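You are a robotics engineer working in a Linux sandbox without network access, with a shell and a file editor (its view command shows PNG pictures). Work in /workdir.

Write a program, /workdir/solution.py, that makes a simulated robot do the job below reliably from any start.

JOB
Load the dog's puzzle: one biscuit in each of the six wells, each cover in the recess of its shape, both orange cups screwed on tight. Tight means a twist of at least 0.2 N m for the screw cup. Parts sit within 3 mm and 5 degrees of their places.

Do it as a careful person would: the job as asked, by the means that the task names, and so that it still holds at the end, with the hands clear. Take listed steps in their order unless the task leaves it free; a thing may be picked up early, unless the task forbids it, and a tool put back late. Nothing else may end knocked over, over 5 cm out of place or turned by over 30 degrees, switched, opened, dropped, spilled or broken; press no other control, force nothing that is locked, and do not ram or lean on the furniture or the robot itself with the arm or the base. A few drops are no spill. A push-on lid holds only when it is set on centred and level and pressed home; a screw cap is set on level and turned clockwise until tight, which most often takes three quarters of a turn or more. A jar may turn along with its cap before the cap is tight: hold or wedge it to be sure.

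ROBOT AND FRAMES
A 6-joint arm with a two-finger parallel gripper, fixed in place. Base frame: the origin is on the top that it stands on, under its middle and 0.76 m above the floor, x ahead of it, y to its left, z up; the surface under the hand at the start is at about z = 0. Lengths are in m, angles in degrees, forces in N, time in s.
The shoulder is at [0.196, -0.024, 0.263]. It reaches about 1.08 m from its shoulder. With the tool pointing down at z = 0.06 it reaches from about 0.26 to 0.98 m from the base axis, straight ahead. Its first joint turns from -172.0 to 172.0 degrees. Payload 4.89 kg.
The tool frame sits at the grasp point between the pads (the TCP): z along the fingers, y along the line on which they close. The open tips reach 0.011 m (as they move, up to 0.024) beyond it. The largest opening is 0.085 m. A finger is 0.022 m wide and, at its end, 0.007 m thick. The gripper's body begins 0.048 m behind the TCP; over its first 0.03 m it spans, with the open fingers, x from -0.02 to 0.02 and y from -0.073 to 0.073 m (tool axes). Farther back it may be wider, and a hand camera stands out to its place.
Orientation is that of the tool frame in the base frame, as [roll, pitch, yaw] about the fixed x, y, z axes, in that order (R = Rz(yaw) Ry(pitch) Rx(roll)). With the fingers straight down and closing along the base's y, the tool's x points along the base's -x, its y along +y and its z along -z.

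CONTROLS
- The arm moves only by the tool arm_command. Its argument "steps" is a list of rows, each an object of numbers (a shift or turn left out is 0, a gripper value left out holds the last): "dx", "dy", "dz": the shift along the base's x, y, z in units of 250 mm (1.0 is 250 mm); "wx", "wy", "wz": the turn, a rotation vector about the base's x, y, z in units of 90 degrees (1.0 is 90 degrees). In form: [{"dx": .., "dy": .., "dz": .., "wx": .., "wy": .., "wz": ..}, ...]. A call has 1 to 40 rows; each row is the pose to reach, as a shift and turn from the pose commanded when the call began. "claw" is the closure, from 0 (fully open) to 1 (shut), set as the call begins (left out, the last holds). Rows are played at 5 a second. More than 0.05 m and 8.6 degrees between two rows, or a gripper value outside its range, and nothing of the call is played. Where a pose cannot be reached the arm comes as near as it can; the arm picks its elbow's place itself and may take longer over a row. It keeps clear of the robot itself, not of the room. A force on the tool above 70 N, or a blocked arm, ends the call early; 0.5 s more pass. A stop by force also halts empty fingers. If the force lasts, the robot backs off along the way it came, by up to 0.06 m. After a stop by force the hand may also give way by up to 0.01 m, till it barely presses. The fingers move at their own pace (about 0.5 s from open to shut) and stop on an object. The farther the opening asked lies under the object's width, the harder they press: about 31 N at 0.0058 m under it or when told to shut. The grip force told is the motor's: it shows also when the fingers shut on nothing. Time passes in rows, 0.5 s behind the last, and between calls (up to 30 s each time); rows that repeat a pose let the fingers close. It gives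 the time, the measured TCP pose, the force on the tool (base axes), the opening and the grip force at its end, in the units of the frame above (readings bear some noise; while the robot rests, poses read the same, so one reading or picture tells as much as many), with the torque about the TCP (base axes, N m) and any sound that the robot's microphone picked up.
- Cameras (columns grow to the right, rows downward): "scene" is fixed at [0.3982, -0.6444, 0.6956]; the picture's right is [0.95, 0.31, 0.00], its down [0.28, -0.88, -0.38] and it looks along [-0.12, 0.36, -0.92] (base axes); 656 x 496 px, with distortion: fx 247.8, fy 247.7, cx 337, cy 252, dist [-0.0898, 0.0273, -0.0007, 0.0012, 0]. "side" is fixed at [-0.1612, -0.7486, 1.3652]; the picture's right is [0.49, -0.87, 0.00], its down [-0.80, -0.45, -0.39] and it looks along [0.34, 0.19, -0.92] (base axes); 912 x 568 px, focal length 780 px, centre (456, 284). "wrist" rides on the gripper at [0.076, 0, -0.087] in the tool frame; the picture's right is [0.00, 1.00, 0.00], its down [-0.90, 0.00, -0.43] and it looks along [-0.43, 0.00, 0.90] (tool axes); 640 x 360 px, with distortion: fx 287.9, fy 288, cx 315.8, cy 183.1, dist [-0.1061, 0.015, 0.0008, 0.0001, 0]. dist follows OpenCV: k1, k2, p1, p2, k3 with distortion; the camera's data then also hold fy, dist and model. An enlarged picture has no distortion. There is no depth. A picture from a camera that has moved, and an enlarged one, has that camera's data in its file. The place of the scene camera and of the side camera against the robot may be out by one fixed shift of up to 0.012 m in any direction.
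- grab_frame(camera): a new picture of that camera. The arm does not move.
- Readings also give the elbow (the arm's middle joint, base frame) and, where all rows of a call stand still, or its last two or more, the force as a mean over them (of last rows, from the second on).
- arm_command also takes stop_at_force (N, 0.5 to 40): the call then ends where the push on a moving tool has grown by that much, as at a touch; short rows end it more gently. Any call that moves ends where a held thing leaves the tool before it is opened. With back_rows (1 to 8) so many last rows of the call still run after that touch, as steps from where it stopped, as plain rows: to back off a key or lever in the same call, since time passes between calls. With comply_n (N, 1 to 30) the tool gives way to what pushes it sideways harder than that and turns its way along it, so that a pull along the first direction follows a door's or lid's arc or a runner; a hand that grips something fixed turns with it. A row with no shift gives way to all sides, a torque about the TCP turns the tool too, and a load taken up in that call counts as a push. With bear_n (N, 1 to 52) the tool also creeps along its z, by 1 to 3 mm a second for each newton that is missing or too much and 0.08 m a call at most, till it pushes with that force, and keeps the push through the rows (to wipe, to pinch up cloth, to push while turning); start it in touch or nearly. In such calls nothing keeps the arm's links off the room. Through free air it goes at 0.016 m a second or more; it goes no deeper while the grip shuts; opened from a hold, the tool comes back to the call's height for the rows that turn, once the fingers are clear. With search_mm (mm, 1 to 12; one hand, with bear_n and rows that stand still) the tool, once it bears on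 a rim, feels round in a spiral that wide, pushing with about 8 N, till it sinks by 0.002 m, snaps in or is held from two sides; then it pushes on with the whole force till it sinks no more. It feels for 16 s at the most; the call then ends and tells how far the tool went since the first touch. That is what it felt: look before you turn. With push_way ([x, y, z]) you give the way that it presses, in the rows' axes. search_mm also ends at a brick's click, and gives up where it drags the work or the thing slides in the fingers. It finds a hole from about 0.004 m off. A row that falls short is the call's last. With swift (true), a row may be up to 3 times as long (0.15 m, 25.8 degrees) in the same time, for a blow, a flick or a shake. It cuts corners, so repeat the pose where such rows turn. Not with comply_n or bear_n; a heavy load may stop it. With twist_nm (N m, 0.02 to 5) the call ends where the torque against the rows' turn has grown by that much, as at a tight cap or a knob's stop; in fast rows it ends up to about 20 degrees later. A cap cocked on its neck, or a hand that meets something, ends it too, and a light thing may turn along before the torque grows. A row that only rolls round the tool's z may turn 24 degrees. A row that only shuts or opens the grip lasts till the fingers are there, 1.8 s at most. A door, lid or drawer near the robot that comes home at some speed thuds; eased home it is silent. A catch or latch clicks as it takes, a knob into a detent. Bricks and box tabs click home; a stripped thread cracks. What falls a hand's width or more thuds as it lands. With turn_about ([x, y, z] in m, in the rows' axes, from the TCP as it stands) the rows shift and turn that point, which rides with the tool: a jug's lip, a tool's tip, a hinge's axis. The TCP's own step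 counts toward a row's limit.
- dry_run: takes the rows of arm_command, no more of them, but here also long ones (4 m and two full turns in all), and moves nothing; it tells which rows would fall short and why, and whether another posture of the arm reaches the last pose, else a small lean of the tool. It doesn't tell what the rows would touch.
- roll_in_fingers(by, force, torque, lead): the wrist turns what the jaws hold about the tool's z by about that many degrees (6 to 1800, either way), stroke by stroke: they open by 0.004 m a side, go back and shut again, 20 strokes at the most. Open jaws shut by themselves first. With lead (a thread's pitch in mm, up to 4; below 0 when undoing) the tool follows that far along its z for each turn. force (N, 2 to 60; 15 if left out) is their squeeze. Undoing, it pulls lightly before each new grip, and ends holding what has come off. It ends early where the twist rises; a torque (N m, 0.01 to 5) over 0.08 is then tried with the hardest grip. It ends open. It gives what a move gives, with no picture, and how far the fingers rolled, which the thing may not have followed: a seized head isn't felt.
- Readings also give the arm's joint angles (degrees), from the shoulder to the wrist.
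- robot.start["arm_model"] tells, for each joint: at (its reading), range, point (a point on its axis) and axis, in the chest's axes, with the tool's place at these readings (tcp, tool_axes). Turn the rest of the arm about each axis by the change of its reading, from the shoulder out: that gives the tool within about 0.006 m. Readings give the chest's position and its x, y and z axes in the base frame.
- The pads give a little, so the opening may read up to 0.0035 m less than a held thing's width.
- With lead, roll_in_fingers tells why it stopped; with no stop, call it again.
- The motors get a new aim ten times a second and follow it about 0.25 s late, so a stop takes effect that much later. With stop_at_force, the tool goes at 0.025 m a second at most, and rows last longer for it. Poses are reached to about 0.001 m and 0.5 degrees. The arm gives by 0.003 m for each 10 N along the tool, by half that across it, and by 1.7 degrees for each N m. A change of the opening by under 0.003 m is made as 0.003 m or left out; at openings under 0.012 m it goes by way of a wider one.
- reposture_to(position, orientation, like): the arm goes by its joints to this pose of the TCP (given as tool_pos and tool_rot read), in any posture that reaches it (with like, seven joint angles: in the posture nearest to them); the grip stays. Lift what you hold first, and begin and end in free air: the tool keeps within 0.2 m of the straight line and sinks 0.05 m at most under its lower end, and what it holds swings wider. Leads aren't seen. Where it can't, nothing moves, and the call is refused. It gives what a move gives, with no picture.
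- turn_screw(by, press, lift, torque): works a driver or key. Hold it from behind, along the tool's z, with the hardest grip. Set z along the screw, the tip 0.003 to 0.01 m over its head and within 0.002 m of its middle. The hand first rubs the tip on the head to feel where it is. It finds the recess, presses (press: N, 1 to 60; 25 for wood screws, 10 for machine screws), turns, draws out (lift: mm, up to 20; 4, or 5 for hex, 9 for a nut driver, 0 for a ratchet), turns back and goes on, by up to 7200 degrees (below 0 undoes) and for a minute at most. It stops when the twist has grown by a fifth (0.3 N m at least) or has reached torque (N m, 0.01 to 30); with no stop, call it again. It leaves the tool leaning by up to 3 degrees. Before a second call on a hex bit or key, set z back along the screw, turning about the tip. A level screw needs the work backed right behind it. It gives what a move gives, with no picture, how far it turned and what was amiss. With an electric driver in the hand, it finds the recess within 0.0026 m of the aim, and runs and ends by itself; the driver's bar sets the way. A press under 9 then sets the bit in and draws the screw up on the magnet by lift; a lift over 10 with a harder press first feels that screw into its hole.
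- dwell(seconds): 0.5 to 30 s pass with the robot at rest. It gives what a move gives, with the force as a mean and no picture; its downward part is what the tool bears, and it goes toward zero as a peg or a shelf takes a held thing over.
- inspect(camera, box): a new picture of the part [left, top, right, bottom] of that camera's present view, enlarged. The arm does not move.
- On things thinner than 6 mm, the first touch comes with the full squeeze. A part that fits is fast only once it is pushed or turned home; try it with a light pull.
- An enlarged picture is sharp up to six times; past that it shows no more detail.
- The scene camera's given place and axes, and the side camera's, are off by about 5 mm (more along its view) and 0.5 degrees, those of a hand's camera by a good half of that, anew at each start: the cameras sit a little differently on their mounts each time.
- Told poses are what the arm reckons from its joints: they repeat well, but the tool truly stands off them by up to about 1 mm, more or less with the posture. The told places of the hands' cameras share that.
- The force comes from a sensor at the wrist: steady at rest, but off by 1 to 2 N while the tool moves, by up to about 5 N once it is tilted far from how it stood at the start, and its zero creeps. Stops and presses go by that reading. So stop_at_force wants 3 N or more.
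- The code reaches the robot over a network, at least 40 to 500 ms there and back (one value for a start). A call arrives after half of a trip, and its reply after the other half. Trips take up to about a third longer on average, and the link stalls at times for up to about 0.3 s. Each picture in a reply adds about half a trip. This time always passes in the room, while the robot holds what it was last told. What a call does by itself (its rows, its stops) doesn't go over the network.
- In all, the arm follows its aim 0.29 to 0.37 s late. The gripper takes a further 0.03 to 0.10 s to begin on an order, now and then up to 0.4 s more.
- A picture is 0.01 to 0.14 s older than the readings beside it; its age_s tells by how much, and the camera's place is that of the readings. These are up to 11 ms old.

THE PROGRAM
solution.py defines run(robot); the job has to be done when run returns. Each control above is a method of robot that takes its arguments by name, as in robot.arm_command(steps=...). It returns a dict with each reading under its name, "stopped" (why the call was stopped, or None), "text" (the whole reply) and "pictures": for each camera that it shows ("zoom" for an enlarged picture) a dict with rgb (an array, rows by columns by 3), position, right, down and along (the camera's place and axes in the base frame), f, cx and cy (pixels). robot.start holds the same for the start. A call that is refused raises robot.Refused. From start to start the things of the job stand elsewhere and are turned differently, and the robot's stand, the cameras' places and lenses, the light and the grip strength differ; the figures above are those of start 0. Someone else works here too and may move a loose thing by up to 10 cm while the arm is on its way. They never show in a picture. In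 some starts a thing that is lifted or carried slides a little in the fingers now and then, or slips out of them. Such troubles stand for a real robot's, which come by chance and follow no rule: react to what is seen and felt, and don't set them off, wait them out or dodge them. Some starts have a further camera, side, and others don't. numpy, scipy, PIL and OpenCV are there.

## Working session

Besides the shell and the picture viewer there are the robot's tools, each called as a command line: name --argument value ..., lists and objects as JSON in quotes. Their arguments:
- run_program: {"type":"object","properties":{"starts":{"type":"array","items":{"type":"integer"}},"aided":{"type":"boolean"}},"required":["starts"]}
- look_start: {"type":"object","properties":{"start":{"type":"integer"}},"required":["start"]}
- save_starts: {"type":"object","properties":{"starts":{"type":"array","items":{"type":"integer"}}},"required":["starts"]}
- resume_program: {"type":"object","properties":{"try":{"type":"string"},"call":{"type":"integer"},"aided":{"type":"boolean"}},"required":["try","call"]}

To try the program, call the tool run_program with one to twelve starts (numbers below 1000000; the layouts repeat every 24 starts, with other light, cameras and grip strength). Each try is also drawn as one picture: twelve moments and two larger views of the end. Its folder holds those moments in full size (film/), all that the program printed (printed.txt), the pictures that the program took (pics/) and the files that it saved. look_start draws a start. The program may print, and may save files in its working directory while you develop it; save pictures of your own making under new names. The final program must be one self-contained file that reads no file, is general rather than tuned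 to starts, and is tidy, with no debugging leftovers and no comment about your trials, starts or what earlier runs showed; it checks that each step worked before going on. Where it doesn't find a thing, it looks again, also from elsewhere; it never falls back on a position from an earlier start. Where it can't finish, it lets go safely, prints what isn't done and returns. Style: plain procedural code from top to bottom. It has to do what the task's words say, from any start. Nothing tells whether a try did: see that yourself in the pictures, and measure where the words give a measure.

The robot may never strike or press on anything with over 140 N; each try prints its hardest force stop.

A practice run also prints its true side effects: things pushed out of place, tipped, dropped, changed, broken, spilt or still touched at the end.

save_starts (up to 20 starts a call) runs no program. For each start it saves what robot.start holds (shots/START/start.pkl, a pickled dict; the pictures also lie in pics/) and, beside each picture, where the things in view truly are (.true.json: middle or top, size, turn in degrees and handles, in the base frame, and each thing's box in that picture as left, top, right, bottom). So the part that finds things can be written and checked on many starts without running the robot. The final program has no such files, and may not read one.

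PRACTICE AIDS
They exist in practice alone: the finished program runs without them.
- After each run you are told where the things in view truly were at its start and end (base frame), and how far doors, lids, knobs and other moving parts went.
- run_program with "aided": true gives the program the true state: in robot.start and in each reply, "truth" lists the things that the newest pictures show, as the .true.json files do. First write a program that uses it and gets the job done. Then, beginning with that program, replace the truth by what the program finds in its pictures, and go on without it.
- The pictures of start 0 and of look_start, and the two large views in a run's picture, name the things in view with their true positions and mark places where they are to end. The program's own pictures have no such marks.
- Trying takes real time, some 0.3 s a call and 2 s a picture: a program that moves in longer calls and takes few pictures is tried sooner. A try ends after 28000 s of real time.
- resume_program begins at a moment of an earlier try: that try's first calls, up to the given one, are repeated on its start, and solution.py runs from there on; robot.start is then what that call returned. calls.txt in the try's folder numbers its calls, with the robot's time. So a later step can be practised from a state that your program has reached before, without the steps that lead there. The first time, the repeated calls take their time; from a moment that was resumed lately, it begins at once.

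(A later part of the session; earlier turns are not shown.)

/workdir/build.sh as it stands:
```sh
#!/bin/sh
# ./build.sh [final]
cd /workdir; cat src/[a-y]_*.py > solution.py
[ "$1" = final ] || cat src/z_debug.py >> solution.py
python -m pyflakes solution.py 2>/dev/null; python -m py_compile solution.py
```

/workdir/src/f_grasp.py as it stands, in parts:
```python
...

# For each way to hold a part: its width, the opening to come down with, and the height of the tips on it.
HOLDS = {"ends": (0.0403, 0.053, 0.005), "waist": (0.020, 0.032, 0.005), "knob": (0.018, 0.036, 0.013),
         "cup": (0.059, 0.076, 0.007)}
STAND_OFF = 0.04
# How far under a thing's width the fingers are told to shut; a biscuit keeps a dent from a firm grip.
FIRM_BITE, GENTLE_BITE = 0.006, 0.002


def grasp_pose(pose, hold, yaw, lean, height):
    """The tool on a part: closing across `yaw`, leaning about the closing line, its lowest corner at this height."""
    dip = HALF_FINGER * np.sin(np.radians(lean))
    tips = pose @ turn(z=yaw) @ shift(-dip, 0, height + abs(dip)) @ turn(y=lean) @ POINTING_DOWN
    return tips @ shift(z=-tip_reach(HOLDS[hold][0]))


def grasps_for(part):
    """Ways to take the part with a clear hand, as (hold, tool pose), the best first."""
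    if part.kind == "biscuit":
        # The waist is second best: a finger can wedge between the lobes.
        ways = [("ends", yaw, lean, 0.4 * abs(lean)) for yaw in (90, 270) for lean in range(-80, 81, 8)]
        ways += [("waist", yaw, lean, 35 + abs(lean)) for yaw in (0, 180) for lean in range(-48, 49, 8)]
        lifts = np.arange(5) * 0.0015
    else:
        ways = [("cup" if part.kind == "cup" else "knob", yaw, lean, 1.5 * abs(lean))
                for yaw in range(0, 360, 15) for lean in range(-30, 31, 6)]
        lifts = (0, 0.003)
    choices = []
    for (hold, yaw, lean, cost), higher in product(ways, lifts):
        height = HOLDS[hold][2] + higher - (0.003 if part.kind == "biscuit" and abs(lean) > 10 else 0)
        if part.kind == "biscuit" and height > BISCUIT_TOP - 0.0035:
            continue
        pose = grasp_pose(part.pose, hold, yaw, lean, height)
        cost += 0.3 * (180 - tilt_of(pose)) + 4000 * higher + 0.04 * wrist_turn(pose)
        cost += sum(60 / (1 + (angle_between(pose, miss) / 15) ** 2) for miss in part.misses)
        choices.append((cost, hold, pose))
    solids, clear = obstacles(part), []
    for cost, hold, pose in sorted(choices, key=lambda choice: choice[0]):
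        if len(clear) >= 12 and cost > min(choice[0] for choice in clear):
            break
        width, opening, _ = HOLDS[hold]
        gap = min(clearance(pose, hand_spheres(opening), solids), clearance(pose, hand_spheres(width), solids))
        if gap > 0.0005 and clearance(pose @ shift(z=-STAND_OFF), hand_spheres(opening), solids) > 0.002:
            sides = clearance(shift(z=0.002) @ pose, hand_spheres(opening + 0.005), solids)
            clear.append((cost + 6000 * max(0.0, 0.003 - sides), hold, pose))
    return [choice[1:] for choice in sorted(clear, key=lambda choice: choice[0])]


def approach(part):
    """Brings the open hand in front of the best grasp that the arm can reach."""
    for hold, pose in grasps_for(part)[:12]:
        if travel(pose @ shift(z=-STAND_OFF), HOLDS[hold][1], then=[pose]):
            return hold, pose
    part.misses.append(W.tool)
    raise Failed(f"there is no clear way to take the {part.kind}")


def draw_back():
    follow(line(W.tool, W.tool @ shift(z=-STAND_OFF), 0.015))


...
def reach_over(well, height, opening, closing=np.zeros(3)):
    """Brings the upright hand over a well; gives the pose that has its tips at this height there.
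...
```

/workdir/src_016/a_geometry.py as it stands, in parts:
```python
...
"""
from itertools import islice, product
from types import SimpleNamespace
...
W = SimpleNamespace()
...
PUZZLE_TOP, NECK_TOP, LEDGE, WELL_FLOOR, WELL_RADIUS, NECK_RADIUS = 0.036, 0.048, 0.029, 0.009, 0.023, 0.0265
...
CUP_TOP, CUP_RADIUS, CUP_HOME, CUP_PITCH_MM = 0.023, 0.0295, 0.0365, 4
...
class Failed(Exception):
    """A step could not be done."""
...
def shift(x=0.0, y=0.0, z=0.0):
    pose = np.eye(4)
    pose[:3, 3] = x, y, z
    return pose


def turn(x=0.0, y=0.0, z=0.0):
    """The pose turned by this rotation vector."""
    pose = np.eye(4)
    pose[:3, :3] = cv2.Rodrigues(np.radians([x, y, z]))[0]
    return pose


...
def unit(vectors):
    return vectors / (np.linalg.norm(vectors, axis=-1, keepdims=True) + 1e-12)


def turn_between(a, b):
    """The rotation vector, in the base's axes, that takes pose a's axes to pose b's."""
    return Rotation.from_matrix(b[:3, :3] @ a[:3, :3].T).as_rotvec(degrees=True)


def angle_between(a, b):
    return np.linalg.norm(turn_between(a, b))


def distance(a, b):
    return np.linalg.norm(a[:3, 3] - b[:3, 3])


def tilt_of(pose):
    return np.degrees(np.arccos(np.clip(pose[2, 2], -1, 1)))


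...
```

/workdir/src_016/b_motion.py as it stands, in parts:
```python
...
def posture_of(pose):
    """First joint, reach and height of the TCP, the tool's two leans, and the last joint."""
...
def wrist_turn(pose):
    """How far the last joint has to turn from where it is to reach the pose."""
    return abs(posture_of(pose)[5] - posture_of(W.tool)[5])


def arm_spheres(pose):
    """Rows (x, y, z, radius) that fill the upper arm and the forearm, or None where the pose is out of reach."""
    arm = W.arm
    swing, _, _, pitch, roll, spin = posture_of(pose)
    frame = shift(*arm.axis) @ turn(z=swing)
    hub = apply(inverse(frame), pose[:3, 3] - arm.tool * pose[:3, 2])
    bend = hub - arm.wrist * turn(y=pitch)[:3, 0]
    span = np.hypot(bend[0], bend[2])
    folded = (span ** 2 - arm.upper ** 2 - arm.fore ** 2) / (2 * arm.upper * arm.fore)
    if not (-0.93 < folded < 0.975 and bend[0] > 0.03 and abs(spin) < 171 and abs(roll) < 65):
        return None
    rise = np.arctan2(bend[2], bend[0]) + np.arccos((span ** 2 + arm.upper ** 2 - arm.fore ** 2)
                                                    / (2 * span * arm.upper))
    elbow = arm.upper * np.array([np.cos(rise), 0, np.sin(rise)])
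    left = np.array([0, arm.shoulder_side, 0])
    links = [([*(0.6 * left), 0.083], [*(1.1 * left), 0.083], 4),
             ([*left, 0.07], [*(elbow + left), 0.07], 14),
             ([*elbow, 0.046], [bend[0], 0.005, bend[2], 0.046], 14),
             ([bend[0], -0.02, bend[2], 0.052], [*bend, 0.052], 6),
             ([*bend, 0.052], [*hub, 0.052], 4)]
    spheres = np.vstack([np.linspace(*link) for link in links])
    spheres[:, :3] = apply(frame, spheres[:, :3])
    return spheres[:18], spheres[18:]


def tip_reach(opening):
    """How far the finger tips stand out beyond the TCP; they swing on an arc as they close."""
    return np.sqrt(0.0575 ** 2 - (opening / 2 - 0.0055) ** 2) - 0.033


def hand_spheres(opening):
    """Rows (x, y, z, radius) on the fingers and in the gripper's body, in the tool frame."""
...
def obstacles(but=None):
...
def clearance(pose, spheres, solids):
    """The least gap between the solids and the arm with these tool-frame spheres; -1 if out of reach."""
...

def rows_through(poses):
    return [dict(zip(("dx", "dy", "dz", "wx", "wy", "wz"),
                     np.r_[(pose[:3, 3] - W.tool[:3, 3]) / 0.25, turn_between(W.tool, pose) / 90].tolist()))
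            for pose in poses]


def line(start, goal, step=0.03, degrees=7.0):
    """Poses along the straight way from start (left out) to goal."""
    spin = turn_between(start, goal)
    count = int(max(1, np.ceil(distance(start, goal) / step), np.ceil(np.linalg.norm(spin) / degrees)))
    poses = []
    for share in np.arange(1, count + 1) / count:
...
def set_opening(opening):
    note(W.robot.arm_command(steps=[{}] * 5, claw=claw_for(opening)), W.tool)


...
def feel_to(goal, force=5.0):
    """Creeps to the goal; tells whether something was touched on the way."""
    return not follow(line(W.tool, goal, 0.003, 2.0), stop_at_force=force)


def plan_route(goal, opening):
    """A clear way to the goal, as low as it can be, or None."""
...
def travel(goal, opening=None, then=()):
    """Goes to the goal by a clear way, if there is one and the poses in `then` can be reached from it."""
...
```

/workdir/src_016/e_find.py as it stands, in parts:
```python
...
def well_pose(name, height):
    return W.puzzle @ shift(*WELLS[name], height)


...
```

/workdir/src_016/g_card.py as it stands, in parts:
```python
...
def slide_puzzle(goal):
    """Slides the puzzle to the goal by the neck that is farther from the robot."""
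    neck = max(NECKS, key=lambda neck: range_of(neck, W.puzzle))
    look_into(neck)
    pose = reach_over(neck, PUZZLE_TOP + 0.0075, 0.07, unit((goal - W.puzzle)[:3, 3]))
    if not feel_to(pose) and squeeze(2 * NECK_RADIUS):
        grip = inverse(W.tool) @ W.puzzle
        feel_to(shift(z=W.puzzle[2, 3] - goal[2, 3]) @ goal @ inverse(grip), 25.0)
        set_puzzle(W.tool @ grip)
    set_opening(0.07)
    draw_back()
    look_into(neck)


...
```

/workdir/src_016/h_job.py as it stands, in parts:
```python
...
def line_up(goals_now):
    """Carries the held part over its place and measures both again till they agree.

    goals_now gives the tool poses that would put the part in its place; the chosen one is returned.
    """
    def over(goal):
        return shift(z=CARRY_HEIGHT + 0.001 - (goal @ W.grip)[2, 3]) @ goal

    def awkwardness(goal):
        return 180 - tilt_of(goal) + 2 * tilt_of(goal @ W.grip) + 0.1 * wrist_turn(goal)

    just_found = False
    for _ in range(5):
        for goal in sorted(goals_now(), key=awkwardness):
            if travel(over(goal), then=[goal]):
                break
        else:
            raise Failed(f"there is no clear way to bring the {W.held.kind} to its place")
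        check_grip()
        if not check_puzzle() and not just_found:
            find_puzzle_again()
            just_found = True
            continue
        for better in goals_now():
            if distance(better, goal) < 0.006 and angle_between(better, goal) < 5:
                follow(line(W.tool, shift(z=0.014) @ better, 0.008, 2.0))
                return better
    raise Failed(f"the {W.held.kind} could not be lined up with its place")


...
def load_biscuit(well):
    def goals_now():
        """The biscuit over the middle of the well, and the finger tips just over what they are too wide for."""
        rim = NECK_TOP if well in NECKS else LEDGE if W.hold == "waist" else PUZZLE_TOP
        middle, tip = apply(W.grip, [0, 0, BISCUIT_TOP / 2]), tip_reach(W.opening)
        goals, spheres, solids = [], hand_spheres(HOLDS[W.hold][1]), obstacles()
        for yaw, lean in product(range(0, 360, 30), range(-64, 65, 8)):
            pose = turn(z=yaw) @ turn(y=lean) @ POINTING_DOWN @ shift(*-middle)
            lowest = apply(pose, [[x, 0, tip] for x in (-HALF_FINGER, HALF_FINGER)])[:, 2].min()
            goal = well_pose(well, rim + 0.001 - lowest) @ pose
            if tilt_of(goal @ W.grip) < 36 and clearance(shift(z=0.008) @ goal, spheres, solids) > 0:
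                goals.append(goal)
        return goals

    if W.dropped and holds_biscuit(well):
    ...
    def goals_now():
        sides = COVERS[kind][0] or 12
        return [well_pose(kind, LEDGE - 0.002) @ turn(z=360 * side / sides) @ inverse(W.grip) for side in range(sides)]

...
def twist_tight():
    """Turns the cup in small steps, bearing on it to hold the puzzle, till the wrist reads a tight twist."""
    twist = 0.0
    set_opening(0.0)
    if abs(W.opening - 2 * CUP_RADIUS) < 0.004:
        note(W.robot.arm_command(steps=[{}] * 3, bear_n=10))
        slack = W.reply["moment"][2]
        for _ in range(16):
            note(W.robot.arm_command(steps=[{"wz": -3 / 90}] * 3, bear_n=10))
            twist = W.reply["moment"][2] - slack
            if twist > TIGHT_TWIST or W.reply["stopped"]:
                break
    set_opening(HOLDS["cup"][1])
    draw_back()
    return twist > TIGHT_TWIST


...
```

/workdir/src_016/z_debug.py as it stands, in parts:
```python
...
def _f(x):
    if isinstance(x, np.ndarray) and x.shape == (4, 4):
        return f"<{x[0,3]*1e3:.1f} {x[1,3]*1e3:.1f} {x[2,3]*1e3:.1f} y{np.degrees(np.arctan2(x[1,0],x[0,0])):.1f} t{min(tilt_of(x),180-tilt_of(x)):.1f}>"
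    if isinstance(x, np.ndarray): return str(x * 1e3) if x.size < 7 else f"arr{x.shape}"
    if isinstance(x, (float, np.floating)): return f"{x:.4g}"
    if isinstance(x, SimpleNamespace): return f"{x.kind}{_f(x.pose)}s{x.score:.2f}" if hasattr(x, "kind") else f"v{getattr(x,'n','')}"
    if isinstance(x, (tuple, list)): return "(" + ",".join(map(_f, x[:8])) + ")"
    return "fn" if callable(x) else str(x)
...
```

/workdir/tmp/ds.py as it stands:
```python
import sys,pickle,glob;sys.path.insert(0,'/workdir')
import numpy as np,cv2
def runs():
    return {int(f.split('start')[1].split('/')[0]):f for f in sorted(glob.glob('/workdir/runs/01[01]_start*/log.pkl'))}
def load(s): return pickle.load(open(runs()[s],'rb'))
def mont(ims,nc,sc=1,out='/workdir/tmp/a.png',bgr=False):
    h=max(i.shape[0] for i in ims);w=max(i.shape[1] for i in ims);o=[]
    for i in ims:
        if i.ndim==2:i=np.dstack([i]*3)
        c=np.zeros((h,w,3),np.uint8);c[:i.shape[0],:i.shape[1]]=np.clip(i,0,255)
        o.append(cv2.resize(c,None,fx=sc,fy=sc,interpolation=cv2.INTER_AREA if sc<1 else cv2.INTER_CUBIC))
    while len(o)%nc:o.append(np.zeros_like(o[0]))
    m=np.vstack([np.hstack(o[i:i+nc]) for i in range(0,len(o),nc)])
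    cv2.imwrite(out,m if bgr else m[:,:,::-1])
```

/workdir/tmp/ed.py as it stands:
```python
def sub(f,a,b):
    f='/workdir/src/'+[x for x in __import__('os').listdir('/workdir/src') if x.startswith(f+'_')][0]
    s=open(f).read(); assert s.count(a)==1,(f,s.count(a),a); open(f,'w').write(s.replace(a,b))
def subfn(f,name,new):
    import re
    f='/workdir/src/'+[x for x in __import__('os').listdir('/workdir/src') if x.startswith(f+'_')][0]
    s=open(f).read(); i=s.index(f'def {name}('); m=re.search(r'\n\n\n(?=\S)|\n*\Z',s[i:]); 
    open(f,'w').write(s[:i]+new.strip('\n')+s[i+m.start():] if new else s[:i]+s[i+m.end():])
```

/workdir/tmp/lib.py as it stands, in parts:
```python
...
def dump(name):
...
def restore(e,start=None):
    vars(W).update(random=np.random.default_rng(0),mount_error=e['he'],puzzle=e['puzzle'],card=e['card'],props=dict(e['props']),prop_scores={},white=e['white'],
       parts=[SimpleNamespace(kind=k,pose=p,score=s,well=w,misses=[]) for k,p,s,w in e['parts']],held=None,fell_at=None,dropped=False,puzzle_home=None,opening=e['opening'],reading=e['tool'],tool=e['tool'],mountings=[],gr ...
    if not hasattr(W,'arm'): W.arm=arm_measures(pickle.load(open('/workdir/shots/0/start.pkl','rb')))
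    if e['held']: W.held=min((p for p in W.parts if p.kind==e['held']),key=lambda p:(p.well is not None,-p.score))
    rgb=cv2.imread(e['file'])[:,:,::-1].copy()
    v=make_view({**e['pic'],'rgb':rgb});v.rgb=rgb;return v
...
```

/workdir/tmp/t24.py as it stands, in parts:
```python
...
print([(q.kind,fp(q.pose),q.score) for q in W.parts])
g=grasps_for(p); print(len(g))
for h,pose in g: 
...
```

View /workdir/tmp/a.png

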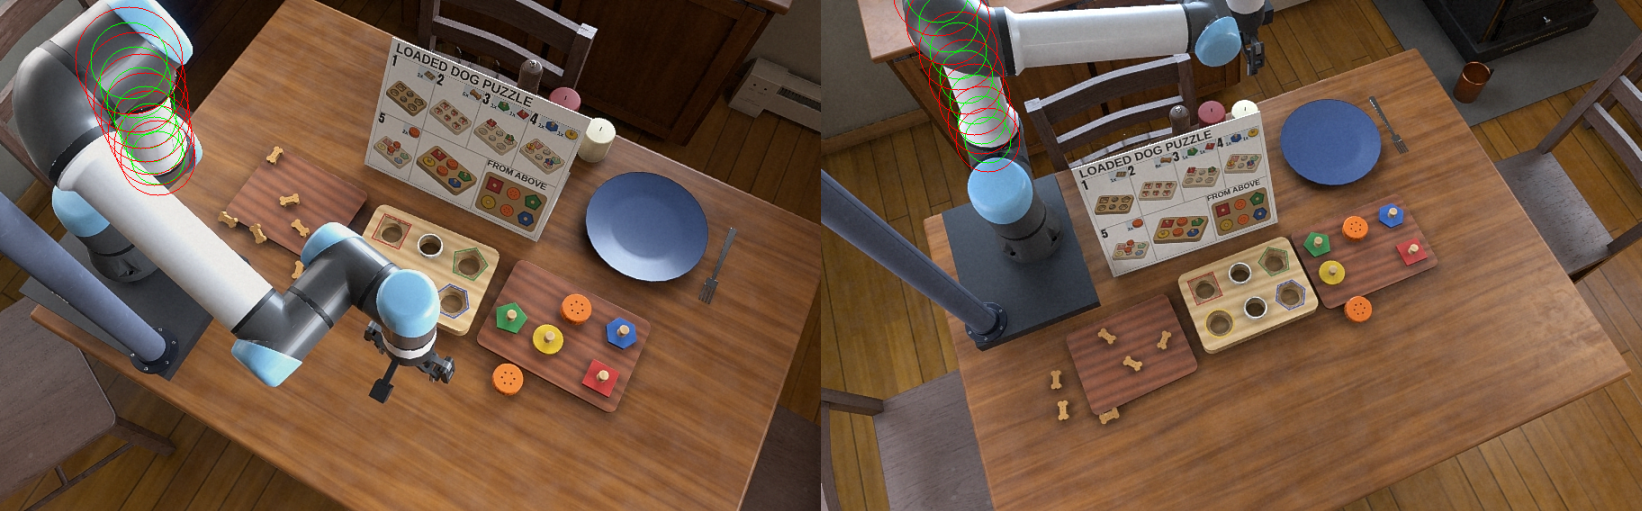

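```bash
cd /workdir/tmp; cat > e5.py <<'E'
from ed import *
sub('b','''             ([*left, 0.07], [*(elbow + left), 0.07], 14),
''','''             ([*left, 0.07], [*(elbow / 2 + left), 0.058], 7),
             ([*(elbow / 2 + left), 0.058], [*(elbow + left), 0.07], 7),
''')
subfn('b','rows_through','''
def rows_through(poses):
    """Rows for the robot. Past half a turn the rotation vector goes on growing rather than flip round."""
    rows, spin = [], np.zeros(3)
    for pose in poses:
        short = turn_between(W.tool, pose)
        spin = min(short, short - 360 * unit(short), key=lambda other: np.linalg.norm(other - spin))
        values = np.r_[(pose[:3, 3] - W.tool[:3, 3]) / 0.25, spin / 90]
        rows.append(dict(zip(("dx", "dy", "dz", "wx", "wy", "wz"), values.tolist())))
    return rows
''')
sub('f','''# For each way to hold a part: its width, the opening to come down with, and the height of the tips on it.
HOLDS = {"ends": (0.0403, 0.053, 0.005), "waist": (0.020, 0.032, 0.005), "knob": (0.018, 0.036, 0.013),
         "cup": (0.059, 0.076, 0.007)}
STAND_OFF = 0.04
# How far under a thing's width the fingers are told to shut; a biscuit keeps a dent from a firm grip.
FIRM_BITE, GENTLE_BITE = 0.006, 0.002
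''','''# For each way to hold a thing: its width, the opening to come down with, the height of the tips on it, and how far
# under its width the fingers are told to shut. A biscuit keeps a dent from a firm grip.
Hold = namedtuple("Hold", "width opening height bite")
BY_ENDS, BY_WAIST = Hold(0.0403, 0.053, 0.005, 0.002), Hold(0.020, 0.032, 0.005, 0.0038)
BY_KNOB, BY_RIM = Hold(0.018, 0.036, 0.013, 0.006), Hold(2 * CUP_RADIUS, 0.076, 0.007, 0.006)
BY_NECK = Hold(2 * NECK_RADIUS, 0.07, PUZZLE_TOP + 0.0075, 0.006)
STAND_OFF = 0.04
''')
sub('a','from itertools','from collections import namedtuple\nfrom itertools')
sub('f','shift(z=-tip_reach(HOLDS[hold][0]))','shift(z=-tip_reach(hold.width))')
subfn('f','grasps_for','''
def grasps_for(part):
    """Ways to take the part with a clear hand, as (hold, tool pose), the best first."""
    if part.kind == "biscuit":
        # The waist is second best: a finger can wedge between the lobes.
        ways = [(BY_ENDS, yaw, lean, 0.4 * abs(lean)) for yaw in (90, 270) for lean in range(-80, 81, 8)]
        ways += [(BY_WAIST, yaw, lean, 45 + abs(lean)) for yaw in (0, 180) for lean in range(-48, 49, 8)]
    else:
        ways = [(BY_RIM if part.kind == "cup" else BY_KNOB, yaw, lean, 1.5 * abs(lean))
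                for yaw in range(0, 360, 15) for lean in range(-42, 43, 6)]
    solids, choices = obstacles(part), []
    for hold, yaw, lean, cost in ways:
        lowest = hold.height - (0.003 if part.kind == "biscuit" and abs(lean) > 10 else 0)
        opened, clear = hand_spheres(hold.opening), []
        for height in np.arange(lowest, hold.height + 0.0035, 0.0015):
            pose = grasp_pose(part.pose, hold, yaw, lean, height)
            if (clearance(pose, np.vstack([opened, hand_spheres(hold.width)]), solids) > 0.0005
                    and clearance(pose @ shift(z=-STAND_OFF), opened, solids) > 0.002):
                sides = clearance(shift(z=0.002) @ pose, hand_spheres(hold.opening + 0.005), solids)
                clear.append((4000 * (height - lowest) + 6000 * max(0.0, 0.003 - sides), pose))
                if sides > 0.003:
                    break
        if clear:
            cramped, pose = min(clear, key=lambda choice: choice[0])
            # A hand that leans is to have its camera on the upper side.
            cost += cramped + 0.3 * (180 - tilt_of(pose)) + 25 * max(0.0, -pose[2, 0]) + 0.04 * wrist_turn(pose)
            cost += sum(60 / (1 + (angle_between(pose, miss) / 15) ** 2) for miss in part.misses)
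            choices.append((cost, hold, pose))
    return [choice[1:] for choice in sorted(choices, key=lambda choice: choice[0])]
''')
subfn('f','approach','''
def approach(part):
    """Brings the open hand in front of the best grasp that the arm can reach."""
    refused = []
    for hold, pose in grasps_for(part):
        if len(refused) < 40 and all(angle_between(pose, other) > 10 for other in refused):
            if travel(pose @ shift(z=-STAND_OFF), hold.opening, then=[pose]):
                return hold, pose
            refused.append(pose)
    part.misses.append(W.tool)
    raise Failed(f"there is no clear way to take the {part.kind}")
''')
subfn('f','squeeze','''
def squeeze(hold):
    """Shuts the fingers on something of about the hold's width or a little less; tells whether they hold it."""
    for asked in np.arange(hold.width - hold.bite, hold.width - 4 * hold.bite, -0.5 * hold.bite)[:5]:
        set_opening(max(asked, 0.0))
        if W.reply["grasp_force"] > 1400 * hold.bite + 2 * (hold is BY_WAIST):
            return asked > 0.002 and W.opening < hold.width + 0.0035
        # The gripper makes no small changes, so the next try begins from a wider opening.
        set_opening(asked + 0.005)
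    return False
''')
E
python e5.py; grep -n 'HOLDS\|"waist"\|squeeze(' ../src/*.py
```

```text
../src/f_grasp.py:93:def squeeze(hold):
../src/f_grasp.py:115:    width, opening, _ = HOLDS[hold]
../src/f_grasp.py:122:    if not squeeze(width, GENTLE_BITE if kind == "biscuit" else FIRM_BITE):
../src/f_grasp.py:150:    set_opening(HOLDS[W.hold][1])
../src/g_card.py:94:    if not feel_to(pose) and squeeze(2 * NECK_RADIUS):
../src/h_job.py:88:        rim = NECK_TOP if well in NECKS else LEDGE if W.hold == "waist" else PUZZLE_TOP
../src/h_job.py:90:        goals, spheres, solids = [], hand_spheres(HOLDS[W.hold][1]), obstacles()
../src/h_job.py:105:    set_opening(HOLDS[W.hold][1])
../src/h_job.py:138:    set_opening(HOLDS["cup"][1])
../src/h_job.py:145:    _, opening, tips = HOLDS["cup"]
../src/h_job.py:176:        set_opening(HOLDS["cup"][1])
```

```bash
cd /workdir/tmp; cat > e6.py <<'E'
from ed import *
subfn('f','squeeze','''
def squeeze(hold):
    """Shuts the fingers on something of about the hold's width or a little less; tells whether they hold it."""
    for narrower in np.arange(0, 0.007, 0.6 * hold.bite):
        set_opening(hold.width - hold.bite - narrower)
        if W.reply["grasp_force"] > 3000 * (hold.bite - 0.001):
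            return W.opening < hold.width + 0.0035
        # The gripper makes no small changes, so the next try begins from a wider opening.
        set_opening(W.opening + 0.004)
    return False
''')
sub('f','''    width, opening, _ = HOLDS[hold]
    part.misses''','''    part.misses''')
sub('f','''    if not squeeze(width, GENTLE_BITE if kind == "biscuit" else FIRM_BITE):
        set_opening(opening)''','''    if not squeeze(hold):
        set_opening(hold.opening)''')
sub('f','set_opening(HOLDS[W.hold][1])','set_opening(W.hold.opening)')
sub('g','''    pose = reach_over(neck, PUZZLE_TOP + 0.0075, 0.07, unit((goal - W.puzzle)[:3, 3]))
    if not feel_to(pose) and squeeze(2 * NECK_RADIUS):''','''    pose = reach_over(neck, BY_NECK.height, BY_NECK.opening, unit((goal - W.puzzle)[:3, 3]))
    if not feel_to(pose) and squeeze(BY_NECK):''')
sub('g','    set_opening(0.07)\n','    set_opening(BY_NECK.opening)\n')
sub('h','LEDGE if W.hold == "waist"','LEDGE if W.hold is BY_WAIST')
sub('h','''        goals, spheres, solids = [], hand_spheres(HOLDS[W.hold][1]), obstacles()
''','''        goals = []
''')
sub('h','''            goal = well_pose(well, rim + 0.001 - lowest) @ pose
            if tilt_of(goal @ W.grip) < 36 and clearance(shift(z=0.008) @ goal, spheres, solids) > 0:
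                goals.append(goal)
        return goals
''','''            goals.append(well_pose(well, rim + 0.001 - lowest) @ pose)
        return [goal for goal in goals if tilt_of(goal @ W.grip) < 36]
''')
sub('h','''        for goal in sorted(goals_now(), key=awkwardness):
            if travel(over(goal), then=[goal]):
''','''        spheres, solids = hand_spheres(W.hold.opening), obstacles()
        for goal in sorted(goals_now(), key=awkwardness):
            if clearance(shift(z=0.008) @ goal, spheres, solids) > 0 and travel(over(goal), then=[goal]):
''')
sub('h','    set_opening(HOLDS[W.hold][1])\n','    set_opening(W.hold.opening)\n')
sub('h','''    set_opening(HOLDS["cup"][1])
    draw_back()''','''    set_opening(BY_RIM.opening)
    draw_back()''')
sub('h','''    _, opening, tips = HOLDS["cup"]
    if feel_to(reach_over(neck, cup.pose[2, 3] - W.puzzle[2, 3] + tips + 0.002, opening)):''','''    if feel_to(reach_over(neck, cup.pose[2, 3] - W.puzzle[2, 3] + BY_RIM.height + 0.002, BY_RIM.opening)):''')
sub('h','        set_opening(HOLDS["cup"][1])\n','        set_opening(BY_RIM.opening)\n')
sub('h','abs(W.opening - 2 * CUP_RADIUS) < 0.004','abs(W.opening - BY_RIM.width) < 0.004')
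sub('z','''    if isinstance(x, (tuple, list)):''','''    if isinstance(x, Hold): return {BY_ENDS: "ends", BY_WAIST: "waist", BY_KNOB: "knob"}.get(x, "cup")
    if isinstance(x, (tuple, list)):''')
E
python e6.py; cd ..; ./build.sh; cd tmp; cat > t24.py <<'E'
from lib import *
D=dump('017_start95')
e=[e for e in D if e['n']==480][0]; v=restore(e)
p=SimpleNamespace(kind='square',pose=shift(.9242,-.401,.01),score=1,well=None,misses=[])
W.parts=[q for q in W.parts if distance(q.pose,p.pose)>0.015]
t0=time.time(); g=grasps_for(p); print(len(g),time.time()-t0)
for h,pose in g[:8]: 
    so=pose@shift(z=-STAND_OFF)
    print(posture_of(pose),plan_route(so,0.036) is not None)
e=[e for e in D if e['n']==169][0]; v=restore(e)
p=SimpleNamespace(kind='biscuit',pose=shift(.095,-.2786,.01)@turn(z=71.7),score=1,well=None,misses=[])
W.parts=[q for q in W.parts if distance(q.pose,p.pose)>0.015]
t0=time.time(); g=grasps_for(p); print(len(g),time.time()-t0)
for h,pose in g: print(h.width,posture_of(pose),clearance(pose@shift(z=-STAND_OFF),hand_spheres(.053),obstacles()))
E
python t24.py
```

```text
60 0.6341545581817627
[ -30.62    0.94    0.05  -15.81   -8.72 -151.84] True
[-34.58   0.94   0.05 -17.02   5.94 161.31] True
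[-34.58   0.94   0.05 -17.02   5.94 -18.69] True
[ -29.81    0.94    0.05  -21.05  -11.8  -152.01] True
[-33.24   0.94   0.05 -17.97   1.    -3.08] True
[ -31.5     0.94    0.05  -23.41   -5.45 -167.63] True
[ -28.41    0.95    0.05  -17.01  -17.19 -136.  ] True
[-30.62   0.94   0.05 -15.81  -8.72  28.16] True
12 0.26358509063720703
0.0403 [-90.18   0.28   0.04   7.88 -22.74 -70.29] 0.010377140110048196
0.0403 [-96.33   0.27   0.04   3.4  -15.64 -77.57] 0.006298823972722963
0.0403 [-84.98   0.28   0.04  13.9  -29.12 -63.05] 0.01420917979698055
0.0403 [-80.68   0.28   0.04  21.25 -34.72 -55.67] 0.017478575826058055
0.0403 [-96.33   0.27   0.04   3.4  -15.64 102.43] 0.006298823972722963
0.0403 [-90.18   0.28   0.04   7.88 -22.74 109.71] 0.010377140110048196
0.0403 [-77.21   0.28   0.04  29.83 -39.53 -47.98] 0.020459366594481557
0.0403 [-74.48   0.28   0.03  39.53 -43.53 -39.85] 0.023129190650706986
0.0403 [-84.98   0.28   0.04  13.9  -29.12 116.95] 0.01420917979698055
0.0403 [-80.68   0.28   0.04  21.25 -34.72 124.33] 0.017478575826058055
0.0403 [-72.41   0.28   0.03  50.24 -46.74 -31.21] 0.019488628341610213
0.0403 [-77.21   0.28   0.04  29.83 -39.53 132.02] 0.020459366594481557
```

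```bash
cd /workdir && wc -l src/*.py && ls runs | tail -12
```

```text
  171 src/a_geometry.py
  271 src/b_motion.py
   73 src/c_camera.py
  223 src/d_fit.py
  309 src/e_find.py
  177 src/f_grasp.py
  122 src/g_card.py
  238 src/h_job.py
   82 src/z_debug.py
 1666 total
015_start74
015_start75
016_start77
016_start99
017_start76
017_start82
017_start85
017_start86
017_start88
017_start90
017_start95
017_start98
```

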